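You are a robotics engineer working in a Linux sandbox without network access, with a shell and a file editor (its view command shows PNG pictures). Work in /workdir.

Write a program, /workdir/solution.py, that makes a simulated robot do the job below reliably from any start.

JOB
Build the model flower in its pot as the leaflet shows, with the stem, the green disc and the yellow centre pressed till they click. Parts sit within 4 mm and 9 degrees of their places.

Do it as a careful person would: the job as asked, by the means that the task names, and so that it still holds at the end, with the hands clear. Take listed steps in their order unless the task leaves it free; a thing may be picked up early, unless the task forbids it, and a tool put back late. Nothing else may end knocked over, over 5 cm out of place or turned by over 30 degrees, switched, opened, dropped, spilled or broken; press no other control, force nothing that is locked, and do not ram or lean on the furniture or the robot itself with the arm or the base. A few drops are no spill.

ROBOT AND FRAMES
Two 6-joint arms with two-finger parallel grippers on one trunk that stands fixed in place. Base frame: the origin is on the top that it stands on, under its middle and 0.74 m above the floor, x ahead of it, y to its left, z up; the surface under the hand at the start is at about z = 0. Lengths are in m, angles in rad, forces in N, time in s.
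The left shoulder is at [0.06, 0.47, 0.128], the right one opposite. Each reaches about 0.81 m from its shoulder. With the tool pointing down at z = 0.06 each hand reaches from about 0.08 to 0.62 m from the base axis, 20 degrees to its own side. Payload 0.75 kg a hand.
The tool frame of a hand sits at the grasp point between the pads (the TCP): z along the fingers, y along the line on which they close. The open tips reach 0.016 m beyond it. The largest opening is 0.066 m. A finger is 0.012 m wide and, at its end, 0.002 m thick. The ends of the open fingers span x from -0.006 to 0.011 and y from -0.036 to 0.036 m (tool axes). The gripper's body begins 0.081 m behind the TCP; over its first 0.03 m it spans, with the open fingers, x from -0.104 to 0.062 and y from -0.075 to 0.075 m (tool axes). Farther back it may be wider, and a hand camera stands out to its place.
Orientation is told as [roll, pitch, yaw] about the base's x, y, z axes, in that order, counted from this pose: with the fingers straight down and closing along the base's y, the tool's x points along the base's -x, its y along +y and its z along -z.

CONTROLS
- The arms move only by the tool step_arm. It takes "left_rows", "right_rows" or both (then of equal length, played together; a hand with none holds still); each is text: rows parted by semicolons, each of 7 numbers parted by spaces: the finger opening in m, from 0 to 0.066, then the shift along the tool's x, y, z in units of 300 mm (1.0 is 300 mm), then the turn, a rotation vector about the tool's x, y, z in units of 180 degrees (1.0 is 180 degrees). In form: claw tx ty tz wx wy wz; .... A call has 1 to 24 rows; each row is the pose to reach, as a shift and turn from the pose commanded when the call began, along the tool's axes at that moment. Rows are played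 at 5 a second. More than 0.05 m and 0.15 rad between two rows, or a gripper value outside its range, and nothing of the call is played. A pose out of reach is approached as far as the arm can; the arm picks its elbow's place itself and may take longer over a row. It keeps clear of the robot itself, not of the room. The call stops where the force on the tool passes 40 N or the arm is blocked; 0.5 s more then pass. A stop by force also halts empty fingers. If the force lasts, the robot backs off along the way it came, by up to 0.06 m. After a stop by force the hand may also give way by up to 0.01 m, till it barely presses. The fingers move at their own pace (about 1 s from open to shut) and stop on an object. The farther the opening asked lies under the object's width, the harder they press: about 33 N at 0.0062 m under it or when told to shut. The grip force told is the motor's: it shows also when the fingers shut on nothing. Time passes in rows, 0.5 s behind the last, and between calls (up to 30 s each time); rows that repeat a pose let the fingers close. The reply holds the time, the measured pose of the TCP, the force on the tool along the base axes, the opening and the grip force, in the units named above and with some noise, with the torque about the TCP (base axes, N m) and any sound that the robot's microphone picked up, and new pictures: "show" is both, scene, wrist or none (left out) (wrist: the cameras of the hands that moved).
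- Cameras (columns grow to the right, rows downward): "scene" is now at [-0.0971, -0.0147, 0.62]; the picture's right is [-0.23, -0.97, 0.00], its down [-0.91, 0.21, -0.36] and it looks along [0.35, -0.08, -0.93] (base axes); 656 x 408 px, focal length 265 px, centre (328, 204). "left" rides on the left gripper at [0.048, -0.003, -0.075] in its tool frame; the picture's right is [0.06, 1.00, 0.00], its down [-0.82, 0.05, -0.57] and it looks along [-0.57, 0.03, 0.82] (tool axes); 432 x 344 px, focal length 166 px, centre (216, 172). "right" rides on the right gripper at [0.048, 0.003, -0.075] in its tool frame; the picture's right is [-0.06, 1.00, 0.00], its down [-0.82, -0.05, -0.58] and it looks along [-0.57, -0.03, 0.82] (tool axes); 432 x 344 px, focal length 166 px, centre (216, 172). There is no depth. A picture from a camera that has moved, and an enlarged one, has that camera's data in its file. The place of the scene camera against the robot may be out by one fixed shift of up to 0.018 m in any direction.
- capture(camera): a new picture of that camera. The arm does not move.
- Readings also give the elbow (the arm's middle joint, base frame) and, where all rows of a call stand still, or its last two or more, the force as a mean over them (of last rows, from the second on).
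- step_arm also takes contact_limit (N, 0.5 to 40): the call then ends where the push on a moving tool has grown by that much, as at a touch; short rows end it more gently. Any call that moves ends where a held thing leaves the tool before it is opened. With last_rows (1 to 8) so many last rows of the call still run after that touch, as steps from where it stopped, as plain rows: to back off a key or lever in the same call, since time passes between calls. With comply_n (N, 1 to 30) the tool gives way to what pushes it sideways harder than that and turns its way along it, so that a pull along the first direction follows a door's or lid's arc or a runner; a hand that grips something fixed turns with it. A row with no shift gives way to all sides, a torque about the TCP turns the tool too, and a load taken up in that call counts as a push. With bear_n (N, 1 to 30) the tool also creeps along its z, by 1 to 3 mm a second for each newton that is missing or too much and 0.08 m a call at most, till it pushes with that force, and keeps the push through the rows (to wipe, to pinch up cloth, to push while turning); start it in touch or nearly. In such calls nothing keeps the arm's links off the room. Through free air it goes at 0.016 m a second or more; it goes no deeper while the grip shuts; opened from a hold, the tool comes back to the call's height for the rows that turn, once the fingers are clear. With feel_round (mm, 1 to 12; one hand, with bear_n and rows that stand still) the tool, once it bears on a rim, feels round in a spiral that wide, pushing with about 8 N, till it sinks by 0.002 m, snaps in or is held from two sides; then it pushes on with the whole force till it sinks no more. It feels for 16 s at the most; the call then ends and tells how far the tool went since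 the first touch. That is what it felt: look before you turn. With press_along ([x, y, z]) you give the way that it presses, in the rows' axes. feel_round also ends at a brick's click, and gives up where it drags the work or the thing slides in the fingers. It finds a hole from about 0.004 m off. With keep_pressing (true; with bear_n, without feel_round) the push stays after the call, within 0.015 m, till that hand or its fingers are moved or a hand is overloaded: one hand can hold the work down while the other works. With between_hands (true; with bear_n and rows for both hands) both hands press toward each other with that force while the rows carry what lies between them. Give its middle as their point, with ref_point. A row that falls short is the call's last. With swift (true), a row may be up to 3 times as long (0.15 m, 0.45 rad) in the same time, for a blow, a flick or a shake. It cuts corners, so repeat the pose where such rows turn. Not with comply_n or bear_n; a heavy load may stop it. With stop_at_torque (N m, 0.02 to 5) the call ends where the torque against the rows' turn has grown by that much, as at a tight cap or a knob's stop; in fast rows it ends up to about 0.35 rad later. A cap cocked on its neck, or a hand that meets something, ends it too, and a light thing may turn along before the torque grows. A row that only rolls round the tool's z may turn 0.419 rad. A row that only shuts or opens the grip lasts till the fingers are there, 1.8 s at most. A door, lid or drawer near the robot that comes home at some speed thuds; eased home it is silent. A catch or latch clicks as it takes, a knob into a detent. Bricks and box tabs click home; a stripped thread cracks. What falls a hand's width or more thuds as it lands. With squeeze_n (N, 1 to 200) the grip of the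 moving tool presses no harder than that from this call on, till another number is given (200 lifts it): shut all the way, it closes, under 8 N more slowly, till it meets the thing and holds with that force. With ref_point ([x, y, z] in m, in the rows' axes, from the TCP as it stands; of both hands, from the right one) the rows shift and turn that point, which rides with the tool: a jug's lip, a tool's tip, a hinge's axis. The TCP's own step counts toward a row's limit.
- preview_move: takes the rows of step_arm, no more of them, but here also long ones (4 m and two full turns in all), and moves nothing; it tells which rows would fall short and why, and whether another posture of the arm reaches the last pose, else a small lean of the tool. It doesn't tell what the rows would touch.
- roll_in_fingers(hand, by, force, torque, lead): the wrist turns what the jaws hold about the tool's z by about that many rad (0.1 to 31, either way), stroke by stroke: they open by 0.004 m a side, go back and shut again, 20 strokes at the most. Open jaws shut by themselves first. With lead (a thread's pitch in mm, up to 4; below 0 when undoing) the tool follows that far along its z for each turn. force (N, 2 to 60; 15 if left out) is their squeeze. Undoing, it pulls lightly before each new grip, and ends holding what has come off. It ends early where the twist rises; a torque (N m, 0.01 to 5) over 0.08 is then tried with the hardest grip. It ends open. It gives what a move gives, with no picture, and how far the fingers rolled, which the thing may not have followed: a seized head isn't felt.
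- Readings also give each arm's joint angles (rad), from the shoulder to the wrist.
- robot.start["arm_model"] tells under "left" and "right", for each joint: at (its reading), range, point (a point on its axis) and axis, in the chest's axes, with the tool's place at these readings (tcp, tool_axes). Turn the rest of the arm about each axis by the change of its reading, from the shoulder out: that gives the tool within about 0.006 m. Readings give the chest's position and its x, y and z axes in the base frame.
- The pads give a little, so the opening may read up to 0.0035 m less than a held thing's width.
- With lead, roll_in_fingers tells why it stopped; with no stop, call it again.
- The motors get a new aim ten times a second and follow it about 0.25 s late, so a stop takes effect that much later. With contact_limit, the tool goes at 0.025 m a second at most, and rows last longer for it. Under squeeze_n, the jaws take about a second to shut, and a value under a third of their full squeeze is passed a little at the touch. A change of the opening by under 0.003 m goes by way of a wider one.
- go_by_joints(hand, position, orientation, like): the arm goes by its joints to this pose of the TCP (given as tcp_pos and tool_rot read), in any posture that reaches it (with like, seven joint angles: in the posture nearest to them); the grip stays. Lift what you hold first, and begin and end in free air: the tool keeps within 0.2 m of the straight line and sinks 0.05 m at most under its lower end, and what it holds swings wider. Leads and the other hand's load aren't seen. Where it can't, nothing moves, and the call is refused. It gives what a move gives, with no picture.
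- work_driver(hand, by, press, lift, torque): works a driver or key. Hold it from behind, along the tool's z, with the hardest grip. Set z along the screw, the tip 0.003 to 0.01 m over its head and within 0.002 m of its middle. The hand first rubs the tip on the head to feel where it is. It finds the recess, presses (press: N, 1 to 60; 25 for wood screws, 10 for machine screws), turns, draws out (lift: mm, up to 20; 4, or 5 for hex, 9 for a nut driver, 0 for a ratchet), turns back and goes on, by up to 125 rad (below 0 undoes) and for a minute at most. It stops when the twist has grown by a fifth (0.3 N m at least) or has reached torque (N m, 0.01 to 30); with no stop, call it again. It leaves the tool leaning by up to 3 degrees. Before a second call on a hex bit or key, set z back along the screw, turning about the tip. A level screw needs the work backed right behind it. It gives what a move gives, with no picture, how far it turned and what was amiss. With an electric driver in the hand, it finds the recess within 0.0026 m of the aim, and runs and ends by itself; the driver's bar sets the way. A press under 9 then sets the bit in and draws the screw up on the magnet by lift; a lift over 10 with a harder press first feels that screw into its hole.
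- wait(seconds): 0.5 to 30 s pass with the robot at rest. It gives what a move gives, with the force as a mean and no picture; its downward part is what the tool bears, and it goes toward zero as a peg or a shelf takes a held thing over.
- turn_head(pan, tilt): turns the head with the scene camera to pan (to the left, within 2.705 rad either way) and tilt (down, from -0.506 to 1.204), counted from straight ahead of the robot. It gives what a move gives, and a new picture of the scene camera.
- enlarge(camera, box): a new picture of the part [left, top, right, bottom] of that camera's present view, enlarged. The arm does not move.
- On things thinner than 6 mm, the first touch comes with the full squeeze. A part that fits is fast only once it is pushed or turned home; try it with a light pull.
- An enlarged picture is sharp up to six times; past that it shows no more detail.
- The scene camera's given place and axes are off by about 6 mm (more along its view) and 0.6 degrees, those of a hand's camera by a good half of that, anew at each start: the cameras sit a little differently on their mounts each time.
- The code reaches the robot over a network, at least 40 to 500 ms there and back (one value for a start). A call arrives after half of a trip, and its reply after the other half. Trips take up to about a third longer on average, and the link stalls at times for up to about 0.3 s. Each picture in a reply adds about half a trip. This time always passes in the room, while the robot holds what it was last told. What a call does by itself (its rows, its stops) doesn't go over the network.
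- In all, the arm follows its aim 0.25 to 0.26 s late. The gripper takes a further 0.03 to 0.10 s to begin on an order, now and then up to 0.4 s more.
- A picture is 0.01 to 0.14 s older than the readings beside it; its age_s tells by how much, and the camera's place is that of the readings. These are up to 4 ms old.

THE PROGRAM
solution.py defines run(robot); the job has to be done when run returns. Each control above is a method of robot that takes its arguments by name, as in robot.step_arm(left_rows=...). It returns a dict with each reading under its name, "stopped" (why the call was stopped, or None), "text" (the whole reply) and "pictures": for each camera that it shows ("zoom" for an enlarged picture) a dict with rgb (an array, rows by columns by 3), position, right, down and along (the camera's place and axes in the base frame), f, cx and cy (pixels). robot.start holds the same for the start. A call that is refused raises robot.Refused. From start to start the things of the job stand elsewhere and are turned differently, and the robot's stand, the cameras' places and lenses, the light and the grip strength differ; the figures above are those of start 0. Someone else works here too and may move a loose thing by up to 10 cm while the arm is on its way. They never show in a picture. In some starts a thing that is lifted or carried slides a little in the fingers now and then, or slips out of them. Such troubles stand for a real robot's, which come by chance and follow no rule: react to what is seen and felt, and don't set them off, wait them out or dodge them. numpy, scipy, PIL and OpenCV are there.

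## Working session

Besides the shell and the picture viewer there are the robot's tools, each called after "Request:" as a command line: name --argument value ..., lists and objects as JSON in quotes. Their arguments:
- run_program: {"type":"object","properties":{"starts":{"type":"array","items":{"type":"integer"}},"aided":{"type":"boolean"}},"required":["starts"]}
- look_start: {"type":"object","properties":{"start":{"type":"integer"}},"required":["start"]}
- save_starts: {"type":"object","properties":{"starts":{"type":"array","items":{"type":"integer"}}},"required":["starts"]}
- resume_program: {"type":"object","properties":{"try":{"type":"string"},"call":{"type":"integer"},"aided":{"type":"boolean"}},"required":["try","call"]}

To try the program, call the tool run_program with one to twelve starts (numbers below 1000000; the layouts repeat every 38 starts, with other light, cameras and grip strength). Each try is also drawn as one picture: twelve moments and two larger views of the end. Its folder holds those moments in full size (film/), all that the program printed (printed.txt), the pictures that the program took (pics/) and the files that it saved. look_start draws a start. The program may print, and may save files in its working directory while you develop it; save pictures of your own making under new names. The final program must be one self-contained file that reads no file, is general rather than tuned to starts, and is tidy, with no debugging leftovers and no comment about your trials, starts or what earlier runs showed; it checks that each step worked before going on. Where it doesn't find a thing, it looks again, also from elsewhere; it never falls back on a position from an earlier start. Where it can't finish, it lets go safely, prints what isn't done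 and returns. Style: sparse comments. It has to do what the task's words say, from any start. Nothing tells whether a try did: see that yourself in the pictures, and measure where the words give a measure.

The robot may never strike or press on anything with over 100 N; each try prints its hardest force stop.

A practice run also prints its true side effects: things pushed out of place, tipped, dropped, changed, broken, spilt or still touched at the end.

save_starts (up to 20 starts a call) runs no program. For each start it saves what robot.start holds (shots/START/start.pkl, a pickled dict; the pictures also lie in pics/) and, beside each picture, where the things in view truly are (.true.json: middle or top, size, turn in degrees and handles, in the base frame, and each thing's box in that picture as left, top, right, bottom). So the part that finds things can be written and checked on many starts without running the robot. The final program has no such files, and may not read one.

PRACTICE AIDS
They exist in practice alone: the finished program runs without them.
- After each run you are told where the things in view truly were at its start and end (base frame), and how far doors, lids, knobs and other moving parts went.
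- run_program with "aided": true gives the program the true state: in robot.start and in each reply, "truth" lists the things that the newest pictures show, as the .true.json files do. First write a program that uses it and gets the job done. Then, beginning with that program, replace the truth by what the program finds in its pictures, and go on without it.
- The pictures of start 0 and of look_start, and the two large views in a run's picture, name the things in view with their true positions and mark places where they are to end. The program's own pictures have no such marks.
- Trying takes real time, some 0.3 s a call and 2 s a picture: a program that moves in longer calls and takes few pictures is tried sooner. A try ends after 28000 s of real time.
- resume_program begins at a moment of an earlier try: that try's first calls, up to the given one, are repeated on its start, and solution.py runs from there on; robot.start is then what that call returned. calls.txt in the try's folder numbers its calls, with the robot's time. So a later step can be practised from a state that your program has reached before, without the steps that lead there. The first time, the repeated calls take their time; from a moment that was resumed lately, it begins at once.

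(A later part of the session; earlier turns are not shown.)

```bash
cd /workdir; wc -l src/*.py exp/trace.py; ls runs | tail -20
```

```text
  156 src/a_kin.py
   78 src/b_shape.py
   66 src/c_parts.py
  351 src/d_vision.py
  188 src/e_arm.py
  113 src/f_plan.py
  265 src/g_survey.py
  241 src/h_holds.py
  460 src/i_job.py
   81 exp/trace.py
 1999 total
015_start7
016_start7
017_start7
018_start7
019_start7
020_start7
021_start7
022_start11
022_start21
022_start22
022_start26
022_start3
022_start35
022_start37
022_start5
022_start6
022_start9
023_start5
023_start6
023_start7
```

```bash
cd /workdir; cat src/i_job.py
```

```text
# ---------------------------------------------------------------- the job

# Height of the mouth above the seat, and the elevation from which the other hand watches it.
MOUTH = {STEM: (0, 28), LEAF: (0, 28), DISC: (-0.023, 5), PETAL: (0, 28), CENTRE: (0.004, 10)}


class Job:
    def __init__(self, robot):
        self.rng = np.random.default_rng(0)
        self.arms = {hand: Arm(robot, hand, self.heard) for hand in HANDS}
        self.bench = Bench(robot, list(self.arms.values()))
        self.clicks, self.doubts, self.step, self.proud = 0, [], None, None

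    def heard(self, reply):
        self.clicks += any(line.startswith('heard') and ('snap' in line or 'click' in line)
                           for line in reply['text'].splitlines())
        for arm in self.arms.values():
            arm.note(reply)

    def other(self, arm):
        return self.arms[OTHER[arm.hand]]

    def space(self, arm, more=()):
        other = self.other(arm)
        return Space(arm, self.bench.things + other.body + other.base + other.load + [Node(shape=HEAD), *more])

    def sights(self, views, nodes):
        return [Sight(view, node, self.bench.blockers + self.bench.limbs) for view in views for node in nodes]

    # ------------------------------------------------------------ moving

    def go(self, arm, T):
        q = ik(arm.hand, T, 0.02)
        if q is None:
            raise Trouble('%s arm cannot reach' % arm.hand)
        arm.forget()
        arm.travel(self.space(arm).route(q, self.rng))

    def park(self, arm):
        T = pose(DOWN, (0.28, 0.52 * SIDE[arm.hand], 0.28))
        if max(gap(arm.read, T)) > 0.05:
            self.go(arm, T)

    def post(self, arm, marks, blockers, elevation, distances, avoid, ghosts=()):
        """Bring the hand's camera to where it sees the marks."""
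        arm.claw = FULL_OPEN
        options = self.space(arm, ghosts).lookouts(marks, blockers, elevation, distances, avoid, self.whim)
        for q in itertools.islice(options, 4):
            try:
                route = self.space(arm).route(q, self.rng)
            except Trouble:
                continue
            arm.forget()
            return arm.travel(route)
        raise Trouble('no place for the %s hand to look from' % arm.hand)

    def whim(self):
        return self.rng.uniform(0, min(len(self.doubts), 2))

    # ------------------------------------------------------------ looking

    def take_stock(self):
        for arm in sorted(self.arms.values(), key=lambda arm: -SIDE[arm.hand] * arm.read[1, 3]):
            self.park(arm)
        self.bench.survey()
        if self.proud not in self.bench.built:
            self.proud = None

    def search(self, shape):
        """Look with the hands' cameras where the scene camera may have missed a part."""
        bench = self.bench
        x, y, _ = bench.pot.middle
        places = [(x + 0.09, y), (x, y), (0.55, 0.3), (0.55, -0.3), (0.3, 0.3), (0.3, -0.3), (0.02, 0.2), (0.02, -0.2)]
        for (x, y), arm in itertools.product(places, self.arms.values()):
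            if y * SIDE[arm.hand] < -0.15:
                continue
            try:
                self.post(arm, box(-20, 20, -20, 20, 10, 30) * MM + (x, y, 0), bench.blockers, 50, (0.24, 0.3), [EX])
            except Trouble:
                continue
            view = arm.overview()
            lock_on([view], [bench.pot] + bench.boards + bench.built + bench.loose, arm.tool,
                    bench.blockers + arm.fingers, arm.fingers, 0.04, slack(6, 3))
            bench.discover(view, arm.look, arm.fingers)
            self.park(arm)
            if any(part.shape is shape for part in bench.loose):
                return
        raise Trouble('cannot find a %s' % NAMES[shape])

    def inspect(self, part):
        """Look at a loose part from two sides to learn just how it lies."""
        bench, shots = self.bench, []
        avoid = [unit(bench.scene.eye.world[:3, 3] - part.middle)]
        if part.shape in (PETAL, LEAF):
            avoid.append(unit(part.world[:3, 0] * [1, 1, 0]))
        marks = apply(part.world, part.shape.dots[::len(part.shape.dots) // 20]) + EZ * 0.003
        for arm in sorted(self.arms.values(), key=lambda arm: -SIDE[arm.hand] * part.middle[1]):
            while len(shots) < 2:
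                try:
                    self.post(arm, marks, [node for node in bench.blockers if node is not part], 45, (0.16, 0.2), avoid)
                except Trouble:
                    self.park(arm)
                    break
                shots.append(arm.snapshot(part.middle, part.shape.radius + 0.04))
                avoid.append(unit(arm.eye.world[:3, 3] - part.middle))
        if not shots or bench.pin_down(part, shots) < 0.42:
            bench.loose.remove(part)
            raise Trouble('the %s is not where it was' % NAMES[part.shape])

    def aim(self, arm, part, first=False):
        """Learn where the tool is against the part that it approaches."""
        view = arm.look(part.middle, part.shape.radius + (0.03 if first else 0.01))
        sights = self.sights([view], [part])
        if first:
            lock_on([view], [part], arm.tool, sights[0].blockers, arm.fingers, 0.03, slack(7, 4))
        fit(sights, {arm.tool: slack(4, 2), part: slack(0.7, 1)})
        arm.adopt()
        if tally(sights) < 0.4:
            raise Trouble('the %s is not where it was' % NAMES[part.shape])

    def check_load(self, arm):
        """See how the part sits in the fingers."""
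        part = arm.held
        if arm.opening < 0.8 * MM:
            raise Trouble('the %s slipped out' % NAMES[part.shape])
        sights = self.sights([arm.look(part.middle, part.shape.radius + 0.015)], [part])
        before, best = part.T, (0.4, part.T)
        for angle in (0, 12, -12, 28, -28, 50, -50):
            part.T = pose(p=TIP) @ turn(EY, angle * DEG) @ pose(p=-TIP) @ before
            fit(sights, {part: slack(3, 5)}, (24, 14, 8, 5, 3))
            best = max(best, (tally(sights) - abs(angle) / 400, part.T), key=lambda b: b[0])
            if best[0] > 0.65:
                break
        part.T = best[1]

    def views_of(self, arm, part, point, radius):
        return [self.other(arm).look(point, radius), self.bench.look(point, radius),
                arm.look(part.middle, max(part.shape.radius + 0.005, 0.045))]

    def landmarks(self, shape):
        wanted = {STEM: (), LEAF: (STEM,), DISC: (STEM,), PETAL: (STEM, DISC), CENTRE: (STEM, DISC, PETAL)}[shape]
        return [node for node in self.bench.built[::-1] if node.shape in wanted] + [self.bench.pot]

    def adjust(self, views, part, seat, free):
        """Fit the part, what it goes into and the hands to all the pictures at once."""
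        pot = self.bench.pot
        own, marks = self.sights(views, [part]), self.sights(views, self.landmarks(part.shape))
        free = {seat.parent: slack(0.3, [0.3, 0.3, 1]), pot: slack([1.5, 1.5, 0.7], [0.3, 0.3, 1]), **free,
                **{arm.tool: slack(3, 1.2) for arm in self.arms.values()}}
        fit(own + marks, free, (16, 10, 6, 4, 3), {pot: upright(pot.T[:3, 3] * [1, 1, 0], yaw_of(pot.T))})
        for arm in self.arms.values():
            arm.adopt()
        return min(tally(own), tally(own[:2]) + 0.1, tally(marks) + 0.1)

    def watch(self, arm, seat, first=False):
        """Where the held part is against its seat, from the other hand's, the scene and its own camera."""
        part, other, bench = arm.held, self.other(arm), self.bench
        point = seat.world[:3, 3] + EZ * (MOUTH[part.shape][0] + (0.025 if first else 0.01))
        views = self.views_of(arm, part, point, 0.1 if first else 0.06)
        if first:
            blockers = bench.blockers + bench.limbs
            lock_on(views[:1], bench.built[::-1] + [bench.pot], other.tool, blockers,
                    other.fingers + arm.fingers + [part], 0.04, slack(10, 3))
            alike = [node for node in bench.built + bench.loose if node.shape.tint == part.shape.tint]
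            lock_on(views[:2], [part], arm.tool, blockers, arm.fingers + alike, 0.022, slack(6, 3))
        if self.adjust(views, part, seat, {part: slack(2, 3)}) < 0.45:
            if first:
                raise Trouble('cannot see the %s over its place' % NAMES[part.shape])
            self.check_load(arm)
            return self.watch(arm, seat, True)
        return inv(seat.world) @ part.world

    def sits(self, arm, part, seat):
        """Whether a part that was let go is down in its seat; raises if it is not even in."""
        part.T = seat.T @ shift(z=1.5 * MM)
        match = self.adjust(self.views_of(arm, part, part.middle, 0.08), part, seat, {part: slack(3, 5)})
        D = inv(seat.world) @ part.world
        if match < 0.4 or norm(D[:2, 3]) > 5 * MM or D[2, 3] > ENTRY[part.shape] - 2 * MM:
            self.bench.built.remove(part)
            raise Trouble('the %s did not stay in' % NAMES[part.shape])
        return D[2, 3] < 2.2 * MM and tilt_of(D) < 8.5 * DEG

    # ------------------------------------------------------------ handling

    def take(self, arm, part, hold, opening):
        def at(back):
            return part.world @ hold.T @ shift(z=-back)

        arm.claw = opening
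        self.go(arm, at(STANDOFF))
        self.aim(arm, part, True)
        arm.way_out = -0.04 * at(0)[:3, 2]
        for back, step, close in ((0.02, 0.012, 2 * MM), (0, 0.005, 1.2 * MM)):
            for _ in range(2):
                arm.glide(at(back), step, 0.7 * close)
                self.aim(arm, part)
                if gap(arm.tool.T, at(back))[0] < close:
                    break
        arm.grip(0)
        if not max(hold.width - 4.5 * MM, 0.8 * MM) < arm.opening < hold.width + 4 * MM:
            arm.grip(opening)
            raise Trouble('the %s hand missed the %s' % (arm.hand, NAMES[part.shape]))
        arm.way_out = None

    def pick(self, part, step):
        arm = self.arms[step.hold.hand]
        self.park(self.other(arm))
        self.take(arm, part, step.hold, step.where)
        self.bench.loose.remove(part)
        part.attach(arm.tool)
        arm.held, arm.hold, arm.way_out = part, step.hold, EZ * LIFT
        arm.glide(shift(z=LIFT) @ arm.tool.T, 0.005)
        arm.way_out = None
        self.check_load(arm)

    def let_go(self, arm, parent=None):
        part, arm.way_out = arm.held, -0.04 * arm.tool.T[:3, 2]
        arm.glide(arm.tool.T)
        part.attach(parent)
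        arm.held = None
        arm.grip(max(freeing(arm.hold), arm.opening + 0.004))
        self.back_off(arm)

    def back_off(self, arm):
        way, arm.way_out = arm.way_out, None
        if way is not None:
            arm.glide(pose(p=way) @ arm.tool.T, 0.006)

    def hand_over(self, giver, step):
        taker, part = self.other(giver), giver.held
        self.park(taker)
        self.go(giver, step.where @ inv(part.T))
        self.check_load(giver)
        self.take(taker, part, step.hold, min(step.hold.width + 0.015, FULL_OPEN))
        taker.held, taker.hold = part, step.hold
        self.let_go(giver, taker.tool)
        self.check_load(taker)
        self.park(giver)

    def set_down(self, arm, where):
        part = arm.held
        self.park(self.other(arm))
        self.go(arm, shift(z=0.04) @ where @ inv(part.T))
        self.check_load(arm)
        arm.way_out = EZ * LIFT
        arm.glide(where @ inv(part.T), 0.005)
        self.bench.loose.append(part)
        self.let_go(arm)

    def find_socket(self, arm):
        """Show the disc's underside to the scene camera to learn how its square socket lies."""
        disc, eye, space, options = arm.held, self.bench.scene.eye.world[:3, 3], self.space(arm), []
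        for _ in range(3000):
            p = self.rng.uniform((0.1, -0.05, 0.28), (0.3, 0.25, 0.45)) * [1, SIDE[arm.hand], 1]
            off = self.rng.uniform(-0.6, 0.6, 3) * [1, 1, 0]
            R = Rotation.align_vectors([p - eye], [EZ])[0].as_matrix() @ rot(off) @ rot(EZ * self.rng.uniform(0, 7))
            q = ik(arm.hand, pose(R, p) @ inv(disc.T), 0.1)
            if q is not None:
                options.append((2 * norm(off) + 0.3 * norm(q - arm.q) + 5 * p[2], q))
        for _, q in sorted(options, key=lambda option: option[0]):
            if space.room(q) > 0.025:
                self.go(arm, fk(arm.hand, q))
                break
        view = self.bench.look(disc.middle, 0.06)
        lock_on([view], [disc], arm.tool, arm.fingers, [], 0.025, slack(8, 4))
        sights, before, scores = self.sights([view], [disc]), disc.T, []
        for angle in (0, np.pi / 4):
            disc.T = before @ turn(EZ, angle)
            fit(sights, {disc: slack(2, 4)}, (6, 4, 3))
            scores.append(sum(m.mean() for m in sights[0].matches()[1:]))
        disc.T = before @ turn(EZ, np.pi / 4 * np.argmax(scores))
        if abs(scores[0] - scores[1]) < 0.15:
            raise Trouble("cannot make out the disc's socket")

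    def insert(self, arm, seat):
        part, entry = arm.held, ENTRY[arm.held.shape]
        mouth, elevation = MOUTH[part.shape]

        def at(height, aside=(0, 0)):
            return seat.world @ shift(*aside, height) @ inv(part.T)

        self.park(self.other(arm))
        self.go(arm, at(entry + HOVER))
        joints = [ik(arm.hand, T, 0) for T in (at(entry + 3 * MM), at(0), at(0) @ shift(z=-0.04))]
        ghosts = [arm.ghost(q, freeing(arm.hold)) for q in joints + [arm.q] if q is not None]
        self.post(self.other(arm), apply(seat.world, box(-4, 4, -4, 4, 2, 8) * MM + EZ * mouth),
                  ghosts[0] + [n for n in self.bench.built if n.shape in (LEAF, PETAL) or part.shape is LEAF],
                  elevation, (0.19, 0.25), [unit(self.bench.scene.eye.world[:3, 3] - seat.world[:3, 3])], sum(ghosts, []))
        self.check_load(arm)
        self.watch(arm, seat, True)
        arm.way_out, misses = EZ * (entry + 0.015), 0
        for attempt in range(10):
            aside = self.rng.normal(0, 0.5 * MM, 2) * (misses > 1)
            arm.glide(at(entry + 3 * MM, aside), 0.005, MM)
            D = self.watch(arm, seat)
            off = norm(apply(D, EZ * part.shape.low[2])[:2] - aside)
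            if max(off / MM, norm(rotvec(D)) / DEG / 3) > 1.1 + 0.15 * attempt:
                continue
            arm.glide(at(entry - 7 * MM, aside), 0.001)
            if self.watch(arm, seat)[2, 3] < entry - 2.8 * MM:
                return self.send_home(arm, seat)
            misses += 1
            if misses > 4:
                break
        raise Trouble('the %s would not go in' % NAMES[part.shape])

    def send_home(self, arm, seat):
        part, space, clicks = arm.held, self.space(arm), self.clicks
        for height in np.arange(0, ENTRY[part.shape] - 5 * MM, MM):
            T = seat.world @ shift(z=height) @ inv(part.T)
            if space.hand_room(T, arm.opening) > -2 * MM:
                break
        arm.glide(T, 0.002)
        if part.shape in CLICKING and self.clicks == clicks:
            arm.push(T, 9)
        self.bench.built.append(part)
        self.proud = part if part.shape in CLICKING and self.clicks == clicks else None
        self.let_go(arm, seat.parent)
        if not self.sits(arm, part, seat) and part.shape not in CLICKING:
            self.proud = part
        for _ in range(2):
            if self.proud:
                self.press(part, [arm])

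    def press(self, part, arms):
        """Push a part home with the closed fingertips."""
        top = {STEM: (0, 0, 119.2), LEAF: (-2.5, 0, 15.3), DISC: (0, 0, 9.5), PETAL: (-1, 0, 3.8), CENTRE: (0, 0, 22)}
        planner, options = Planner(self.bench, part, {}, [], self.rng), []
        for hold in holds('top', 0, top[part.shape], 0.5, all_round(-EZ), (5, 20, 35)):
            T = part.world @ hold.T
            if self.arms[hold.hand] in arms:
                own = min(part.shape.distance(apply(hold.T, finger.dots)).min() for finger in FINGERS.values())
                cost = planner.through(hold.hand, [(T, -2)], 0) + planner.through(hold.hand, [(shift(z=0.03) @ T, 3)], 0.04)
                options.append((cost + risk(own + 2 * MM) + 3 * hold.T[2, 2] + self.whim(), hold))
        cost, hold = min(options, key=lambda option: option[0])
        if cost == NEVER:
            raise Trouble('cannot get at the %s to press it' % NAMES[part.shape])
        arm, clicks = self.arms[hold.hand], self.clicks
        arm.claw = 0.04
        self.go(arm, shift(z=0.03) @ part.world @ hold.T)
        self.aim(arm, part, True)
        arm.grip(0.001)
        arm.way_out, T = EZ * 0.03, part.world @ hold.T
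        for force in (6, 11, 16) if part.shape in CLICKING else (5,):
            if self.clicks == clicks:
                arm.glide(shift(z=4 * MM) @ T, 0.005, MM)
                arm.push(T, force)
        self.back_off(arm)
        if self.clicks > clicks or part.shape not in CLICKING:
            self.proud = None

    # ------------------------------------------------------------ deciding

    def choose(self, shape):
        """The next part, and its seats priced so that the other parts keep those that suit them."""
        bench = self.bench
        if not any(part.shape is shape for part in bench.loose):
            self.search(shape)
        parts, seats = [part for part in bench.loose if part.shape is shape], bench.seats(shape)
        if COUNTS[shape] == 1:
            return parts[0], None
        ways = [hold for hold in HOLDS[shape] if hold.cost < NEVER]
        planners = [Planner(bench, part, {}, [], self.rng) for part in parts]
        picks = np.array([[planner.pick(hold, planner.part.world)[0] for hold in ways] for planner in planners])
        puts = np.array([[planners[0].insertion(hold, seat.world) for seat in seats] for hold in ways])
        costs = np.minimum((picks[:, :, None] + puts).min(1), 8)
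        row, column = min(zip(*linear_sum_assignment(costs)), key=lambda pair: costs[pair] + self.whim())
        return parts[row], seats[column]

    def next_step(self, part, wanted, held=None):
        seats = {seat: 2.0 * bool(wanted and gap(seat.T, wanted.T)[0] > MM) for seat in self.bench.seats(part.shape)}
        self.step = Planner(self.bench, part, seats, self.doubts, self.rng).plan(held)[0]
        return self.step

    def advance(self, shape):
        """Bring one part of this shape to its seat, or to a better place on the table."""
        wanted = None
        if not any(arm.held for arm in self.arms.values()):
            part, wanted = self.choose(shape)
            self.inspect(part)
            self.pick(part, self.next_step(part, wanted))
        while arm := next((arm for arm in self.arms.values() if arm.held), None):
            if arm.held.shape is DISC and arm.hold.cost < NEVER:
                self.find_socket(arm)
            step = self.next_step(arm.held, wanted, dataclasses.replace(arm.hold, T=inv(arm.held.T)))
            if step.kind == 'pass':
                self.hand_over(arm, step)
            elif step.kind == 'rest':
                self.set_down(arm, step.where)
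            else:
                self.insert(arm, step.where)

    def lay_aside(self, arm):
        """Put down whatever the hand holds, however it hangs."""
        part, planner = arm.held, Planner(self.bench, arm.held, {}, [], self.rng)
        for spot in planner.spots:
            T = pose(rot(EZ * yaw_of(spot)) @ DOWN, apply(spot, part.shape.middle))
            T[2, 3] += 8 * MM - min(apply(T @ part.T, part.shape.points)[:, 2].min(), apply(T, TIP)[2])
            if planner.through(arm.hand, [(T, 0), (shift(z=0.04) @ T, 15)], freeing(arm.hold)) < 2:
                return self.set_down(arm, T @ part.T)
        raise Trouble('no room to put the %s down' % NAMES[part.shape])

    def recover(self, give_up):
        for arm in self.arms.values():
            if arm.held:
                arm.grip(0)
                if arm.opening < 0.8 * MM:
                    arm.held = None
            self.back_off(arm)
        for arm in self.arms.values():
            if arm.held and give_up:
                self.lay_aside(arm)

    def undone(self):
        built = [part.shape for part in self.bench.built if part is not self.proud]
        return [shape for shape, count in COUNTS.items() for _ in range(count - built.count(shape))]

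    def build(self):
        for arm in self.arms.values():
            arm.resync()
            self.park(arm)
            arm.calibrate()
        self.bench.calibrate()
        fewest, rounds, failures = len(self.undone()), 0, 0
        while rounds < 16:
            rounds, self.step = rounds + 1, None
            try:
                self.recover(failures % 3 == 2)
                self.take_stock()
                if not self.undone():
                    return
                if self.proud:
                    self.press(self.proud, self.bench.arms)
                else:
                    self.advance(self.undone()[0])
                failures = 0
            except (Trouble, self.bench.robot.Refused) as trouble:
                print('Setback: %s.' % trouble)
                failures += 1
                self.doubts += [self.step] if self.step else []
            if len(self.undone()) < fewest:
                fewest, rounds, self.doubts = len(self.undone()), 0, []

    def withdraw(self):
        self.recover(True)
        for arm in self.arms.values():
            self.park(arm)


def run(robot):
    job = Job(robot)
    for stage in (job.build, job.withdraw):
        try:
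            stage()
        except (Trouble, robot.Refused) as trouble:
            print('Stopped: %s.' % trouble)
    undone = ', '.join(NAMES[shape] for shape in job.undone())
    print('Not done: %s.' % undone if undone else 'The flower is built.')
```

```bash
cd /workdir; cat src/a_kin.py src/b_shape.py src/c_parts.py
```

```text
"""Builds the model flower: stem, leaves, disc, petals and centre, each steered in by camera."""
import collections
import dataclasses
import functools
import heapq
import itertools

import cv2
import numpy as np
from scipy.optimize import linear_sum_assignment
from scipy.spatial import ConvexHull
from scipy.spatial.transform import Rotation

MM, DEG = 1e-3, np.pi / 180
EX, EY, EZ = np.eye(3)
HANDS = ('left', 'right')
SIDE = {'left': 1, 'right': -1}
OTHER = {'left': 'right', 'right': 'left'}
NEAR, FAR, WIDE = -0.13, 0.69, 0.62


# ---------------------------------------------------------------- poses

def norm(v):
    return float(np.linalg.norm(v))


def unit(v):
    v = np.asarray(v, float)
    return v / (np.linalg.norm(v, axis=-1, keepdims=True) + 1e-12)


def wrap(a):
    return (a + np.pi) % (2 * np.pi) - np.pi


def rot(v):
    return cv2.Rodrigues(np.asarray(v, float))[0]


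def rotvec(R):
    return Rotation.from_matrix(R[:3, :3]).as_rotvec()


def pose(R=None, p=None):
    T = np.eye(4)
    if R is not None:
        T[:3, :3] = R
    if p is not None:
        T[:3, 3] = p
    return T


def shift(x=0.0, y=0.0, z=0.0):
    return pose(p=(x, y, z))


def turn(axis, angle):
    return pose(rot(np.asarray(axis) * angle))


def inv(T):
    return pose(T[:3, :3].T, -T[:3, :3].T @ T[:3, 3])


def apply(T, P):
    return np.asarray(P) @ T[:3, :3].T + T[:3, 3]


def blend(A, B, s):
    R = A[:3, :3] @ rot(s * rotvec(A[:3, :3].T @ B[:3, :3]))
    return pose(R, A[:3, 3] + s * (B[:3, 3] - A[:3, 3]))


def gap(A, B):
    return norm(A[:3, 3] - B[:3, 3]), norm(rotvec(A[:3, :3].T @ B[:3, :3]))


def tilt_of(T):
    return float(np.arccos(np.clip(T[2, 2], -1, 1)))


def yaw_of(T):
    return float(np.arctan2(T[1, 0], T[0, 0]))


def upright(p, yaw):
    return pose(rot(EZ * yaw), p)


# ---------------------------------------------------------------- arm kinematics

UPPER, CRANK, FORE, WRIST = 0.3, 0.0595, 0.3, 0.1998
Q_LOW = np.array([-3.054, -1.815, 0.035, -3.054, 0.15, -3.054])
Q_HIGH = np.array([3.054, 1.221, 3.106, 3.054, 2.199, 3.054])


def shoulder(hand):
    return np.array([0.06, 0.47 * SIDE[hand], 0.128])


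def chain(hand, q):
    """Tool pose, elbow and wrist for six joint angles."""
    R = rot(EZ * q[0]) @ rot(EY * q[1])
    elbow = shoulder(hand) + R @ [CRANK, 0, UPPER]
    R = R @ rot(EY * q[2])
    wrist = elbow + R[:, 2] * FORE
    R = R @ rot(EZ * q[3]) @ rot(EY * q[4]) @ rot(EZ * q[5])
    return pose(R, wrist + R[:, 2] * WRIST), elbow, wrist


def fk(hand, q):
    return chain(hand, q)[0]


def ik(hand, T, margin=0.03):
    """Elbow-up joint angles for a tool pose, or None."""
    w = T[:3, 3] - T[:3, 2] * WRIST - shoulder(hand)
    r, upper = np.hypot(w[0], w[1]), np.hypot(UPPER, CRANK)
    c = (w @ w - upper ** 2 - FORE ** 2) / (2 * upper * FORE)
    if abs(c) > 1 - margin or r < 0.05:
        return None
    bend, crank = np.arccos(c), np.arctan2(CRANK, UPPER)
    q0 = np.arctan2(w[1], w[0])
    q1 = np.arctan2(r, w[2]) - np.arctan2(FORE * np.sin(bend), upper + FORE * c) - crank
    q2 = bend + crank
    M = (rot(EZ * q0) @ rot(EY * (q1 + q2))).T @ T[:3, :3]
    q3, q4 = np.arctan2(M[1, 2], M[0, 2]), np.arccos(np.clip(M[2, 2], -1, 1))
    q5 = np.arctan2(M[2, 1], -M[2, 0])
    q = np.array([q0, q1, q2, q3, q4, q5])
    return q if np.all(q > Q_LOW + margin) and np.all(q < Q_HIGH - margin) else None


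DOWN = np.diag([-1.0, 1.0, -1.0])


def read_pose(reply, hand):
    R = Rotation.from_euler('xyz', reply[hand + '_tool_rot']).as_matrix() @ DOWN
    return pose(R, reply[hand + '_tcp_pos'])


def jacobian(hand, q):
    T = fk(hand, q)
    moved = [fk(hand, q + d) for d in np.eye(6) * 1e-5]
    return np.array([np.r_[U[:3, 3] - T[:3, 3], rotvec(U[:3, :3] @ T[:3, :3].T)] for U in moved]).T / 1e-5


def read_joints(reply, hand):
    """Joint angles, sharpened by the finer reading of the tool's pose."""
    s = -SIDE[hand]
    q = np.array(reply[hand + '_joint angles'])[[0, 1, 3, 4, 5, 6]] * [s, 1, 1, s, 1, s]
    T, U = fk(hand, q), read_pose(reply, hand)
    weight = np.array([5, 5, 5, 0.5, 0.5, 0.5])
    J = jacobian(hand, q) * weight[:, None]
    error = np.r_[U[:3, 3] - T[:3, 3], rotvec(U[:3, :3] @ T[:3, :3].T)] * weight
    return q + np.linalg.solve(J.T @ J + np.eye(6), J.T @ error)


# ---------------------------------------------------------------- shapes (sizes in mm)

class Shape:
    """A union of convex pieces, with its colour, its holes and the faces that lack the colour."""

    def __init__(self, pieces, tint=None, holes=(), step=4, bare=()):
        self.pieces = [np.asarray(p, float) * MM for p in pieces]
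        self.holes = [np.asarray(h, float) * MM for h in holes]
        self.bare = [np.asarray(b, float) * MM for b in bare]
        self.tint, self.step = tint, step * MM
        self.points = np.vstack(self.pieces)
        self.low, self.high = self.points.min(0), self.points.max(0)
        self.middle = (self.low + self.high) / 2
        self.radius = np.linalg.norm(self.points - self.middle, axis=1).max()
        planes = [np.unique(ConvexHull(p).equations.round(6), axis=0) for p in self.pieces]
        self.planes = np.vstack(planes).astype(np.float32)
        self.starts = np.cumsum([0] + [len(p) for p in planes[:-1]])

    def distance(self, P):
        """Lower bound of each point's distance; negative inside."""
        d = self.planes[:, :3] @ P.T.astype(np.float32) + self.planes[:, 3:]
        return np.min([part.max(0) for part in np.split(d, self.starts[1:])], axis=0)

    def hides(self, eye, P, grow=0.0, first=0):
        """Which of the points P lie behind the shape, seen from eye."""
        slope = self.planes[:, :3] @ (P - eye).T
        slope[np.abs(slope) < 1e-12] = 1e-12
        t = (grow - self.planes[:, :3] @ eye - self.planes[:, 3])[:, None] / slope
        enter = np.maximum.reduceat(np.where(slope < 0, t, 0), self.starts)
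        leave = np.minimum.reduceat(np.where(slope > 0, t, 1), self.starts)
        return (enter < np.minimum(leave, 1))[first:].any(0)

    def dots(self):
        """Points spread over the surface."""
        found, step = [], self.step
        for piece in self.pieces:
            for tri in piece[ConvexHull(piece).simplices]:
                n = int(2 * np.linalg.norm(tri - np.roll(tri, 1, 0), axis=1).max() / step) + 1
                i, j = np.triu_indices(n + 1)
                found.append(np.c_[i, j - i, n - j] / n @ tri)
        P = np.vstack([self.points] + found)
        P = P[self.distance(P) > -0.2 * MM]
        P = P[np.unique(np.round(P / step), axis=0, return_index=True)[1]]
        corners = np.unique(np.round(self.points / step * 3), axis=0, return_index=True)[1]
        return np.unique(np.vstack([P, self.points[corners]]), axis=0)


def box(x0, x1, y0, y1, z0, z1, bevel=0.0):
    P = np.array(list(itertools.product((x0, x1), (y0, y1), (z0, z1))), float)
    if not bevel:
        return P
    inward = np.sign(P.mean(0) - P) * bevel
    return np.vstack([P + inward * (1 - e) for e in np.eye(3)])


def ring(r, z, n=48):
    a = np.arange(n) * 2 * np.pi / n
    return np.c_[r * np.cos(a), r * np.sin(a), np.full(n, z)]


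def lathe(*profile, n=48):
    return np.vstack([ring(r, z, n) for r, z in profile])


def slot(x, length, width, z, angle=0.0):
    a, b = length / 2, width / 2
    return apply(turn(EZ, angle), [(x + a, b, z), (x - a, b, z), (x - a, -b, z), (x + a, -b, z)])


def blade(tip, slope, thick, stations):
    """A flat blade; stations are (distance from the tip, half width)."""
    c, s = np.cos(slope * DEG), np.sin(slope * DEG)
    cuts = [[(tip[0] - d * c + t * s, side * w, tip[1] - d * s - t * c) for side in (-1, 1) for t in (0, thick)]
            for d, w in stations]
    return [a + b for a, b in zip(cuts, cuts[1:])]


SOIL, STEM_LENGTH, DISC_RISE = 65.3, 106.6, 28.7
LEAF_PLACE, PETAL_PLACE = 27.5, 21.05

POT = Shape([lathe((48.3, 66), (49, 65.3), (49, 50.5)), lathe((46.4, 50.5), (39.9, 0))], 'clay',
            [slot(0, 10.5, 10.5, SOIL)] + [slot(LEAF_PLACE, 10.5, 6.55, SOIL, a) for a in (0, np.pi)],
            step=5, bare=[ring(45, SOIL)])
STEM = Shape([lathe((7.2, 0), (7.8, 0.8), (7.9, STEM_LENGTH - 0.7), (7.3, STEM_LENGTH), n=32),
              box(-5, 5, -5, 5, -14.8, 1, 0.6), box(-4, 4, -4, 4, STEM_LENGTH - 1, 119.2, 0.6)], 'green')
LEAF = Shape([box(-4.9, 4.9, -3, 3, -15.3, 0.5, 0.6), box(-6.75, 6.75, -5, 5, 0, 15.3, 1)]
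             + blade((70.1, 67.7), 38, 3.5, zip((86, 81.7, 76.5, 70.5, 63.6, 56.8, 50, 43, 36, 28.4, 19, 9.5, 0), (
                 4.9, 5.3, 8.2, 11.45, 14.2, 16.05, 16.9, 16.8, 16, 14.1, 10.7, 6.1, 0.3))), 'green')
DISC = Shape([lathe((28.3, 0), (29, -0.7), (29, -11.2), (28.3, -11.9)), lathe((4.5, 0), (4.5, 8.7), (3.7, 9.5), n=20),
              lathe((11.5, -11.8), (8.85, -DISC_RISE), n=24)], 'green',
             [slot(PETAL_PLACE, 7.9, 5.5, 0, k * np.pi / 4) for k in range(8)] + [slot(0, 8.8, 8.8, -DISC_RISE)[::-1]])
PETAL = Shape([box(-3.5, 3.5, -2.3, 2.3, -10, 0.5, 0.3), box(-4, 8.7, -4.72, 4.72, 0, 3.8, 0.4)]
              + blade((63.5, 14.5), 11.1, 3.07, zip([57.5] + list(np.linspace(54.4, 0, 13)[1:]), (
                  4.45, 4.69, 6.82, 8.76, 10.43, 11.82, 12.75, 13.23, 13.2, 12.26, 10.54, 7.4, 0.31))), 'pink')
CENTRE = Shape([lathe((10.95, 0), (10.95, 6.5), n=24),
                lathe((23, 6), (23, 15.6), (21.5, 16.9), (16, 20), (9, 21.3), (1, 22), n=36)],
               'yellow', [ring(5, 0, 16)[::-1]])
NAMES = {STEM: 'stem', LEAF: 'leaf', DISC: 'disc', PETAL: 'petal', CENTRE: 'centre'}
COUNTS = {STEM: 1, LEAF: 2, DISC: 1, PETAL: 8, CENTRE: 1}
# Places of the parts: petals and centre on the disc, the others on the pot.
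SEATS = {shape: [turn(EZ, 2 * np.pi * k / ways) @ shift(out * MM, 0, up * MM) for k in range(ways)]
         for shape, ways, out, up in ((STEM, 4, 0, SOIL), (LEAF, 2, LEAF_PLACE, SOIL), (PETAL, 8, PETAL_PLACE, 0),
                                      (DISC, 4, 0, SOIL + STEM_LENGTH + DISC_RISE), (CENTRE, 12, 0, 0))}
# How far above its place a part begins to enter.
ENTRY = {STEM: 14.8 * MM, LEAF: 15.3 * MM, DISC: 12.6 * MM, PETAL: 10 * MM, CENTRE: 9.5 * MM}
CLICKING = (STEM, DISC, CENTRE)
# The ways a part can lie, as (roll, pitch); the usual one comes first.
RESTS = {shape: [turn(EX, roll * DEG) @ turn(EY, pitch * DEG) for roll, pitch in ways] for shape, ways in {
    STEM: ((0, 90), (0, 0)),
    LEAF: ((0, 50), (180, 34), (75, 42), (-75, 42)),
    DISC: ((0, 0), (0, 42), (0, 90), (0, 160)),
    PETAL: ((0, 18), (180, 8), (85, 12), (-85, 12), (45, 16), (-45, 16)),
    CENTRE: ((0, 0), (0, 26), (0, 90), (0, 180))}.items()}


def board(*stands):
    """A parts board with its rim, petal stands and other stands (x, y, length, width, height)."""
    stands += tuple(s for x in (-79.5, -26.5, 26.5, 79.5) for s in ((x, -101, 15, 17, 18), (x, -59, 5, 2, 22)))
    stands += tuple(s for k in (-1, 1) for s in ((113 * k, 0, 4, 260, 9), (0, 128 * k, 230, 4, 9)))
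    return Shape([box(x - a / 2, x + a / 2, y - b / 2, y + b / 2, 0, h)
                  for x, y, a, b, h in ((0, 0, 230, 260, 6),) + stands], 'grey', step=7)


BOARDS = (board((-68, 18, 16, 19, 24), (60, 60, 20, 20, 24)), board((71, 18, 16, 19, 24), (-58, 60, 7, 7, 12)))
STEM_STAND = shift(60 * MM, 60 * MM, 23.3 * MM)
LEAFLET = Shape([np.vstack([box(-210, 210, -97, 97, 0, 6), box(-210, 210, 52, 60, 260, 265)])], 'paper', step=18)

WEDGE = [(x, y, 16) for x in (-2, 8) for y in (0, 1.05)] + [(x, y, -25) for x in (-16.6, 15.6) for y in (4, 21.25)]
KNUCKLE = [box(-22, 21, 4, 26, -42, -24), box(-31, 31, 5, 29, -66, -42), box(-22, 22, 5, 29, -82, -66)]
TIPS, KNUCKLES, FINGERS = ({s: Shape([np.multiply(p, (1, s, 1)) for p in pieces], 'black', step=6) for s in (1, -1)}
                           for pieces in ([WEDGE], [np.vstack(KNUCKLE[:2])], [WEDGE] + KNUCKLE))
PALM = Shape([box(-20, 29, -76, 76, -110, -81), box(29, 66, -11, 11, -102, -80), box(-42, 12, -22, 22, -145, -92),
              box(-122, -42, -25, 25, -150, -100), box(-38, 38, -38, 38, -225, -145)], step=14)
UPPER_LINK = Shape([box(-30, 30, -50, 50, -20, 320), box(0, 85, -50, 50, 265, 330)], step=25)
FORE_LINK = Shape([box(-38, 38, -50, 50, -25, 270)], step=22)
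PLATE = Shape([[(x, s * y, z) for x, y in ((98.5, 48.3), (42, 102), (-42, 102), (-89, 55.5))
                for s in (1, -1) for z in (0, 18)]], 'black', step=12)
TURRET = Shape([lathe((80, 18), (80, 80), (62, 150), n=12), box(-190, -60, -64, 64, 0, 75)], step=20)
MAST = Shape([lathe((58, 0), (45, 50), n=12), np.vstack([box(-35, 25, -26, 26, 0, 30), box(-220, -150, -26, 26, 390, 400)])],
             step=20)
HEAD = Shape([box(-250, -20, -70, 70, 540, 700)], step=30)
```

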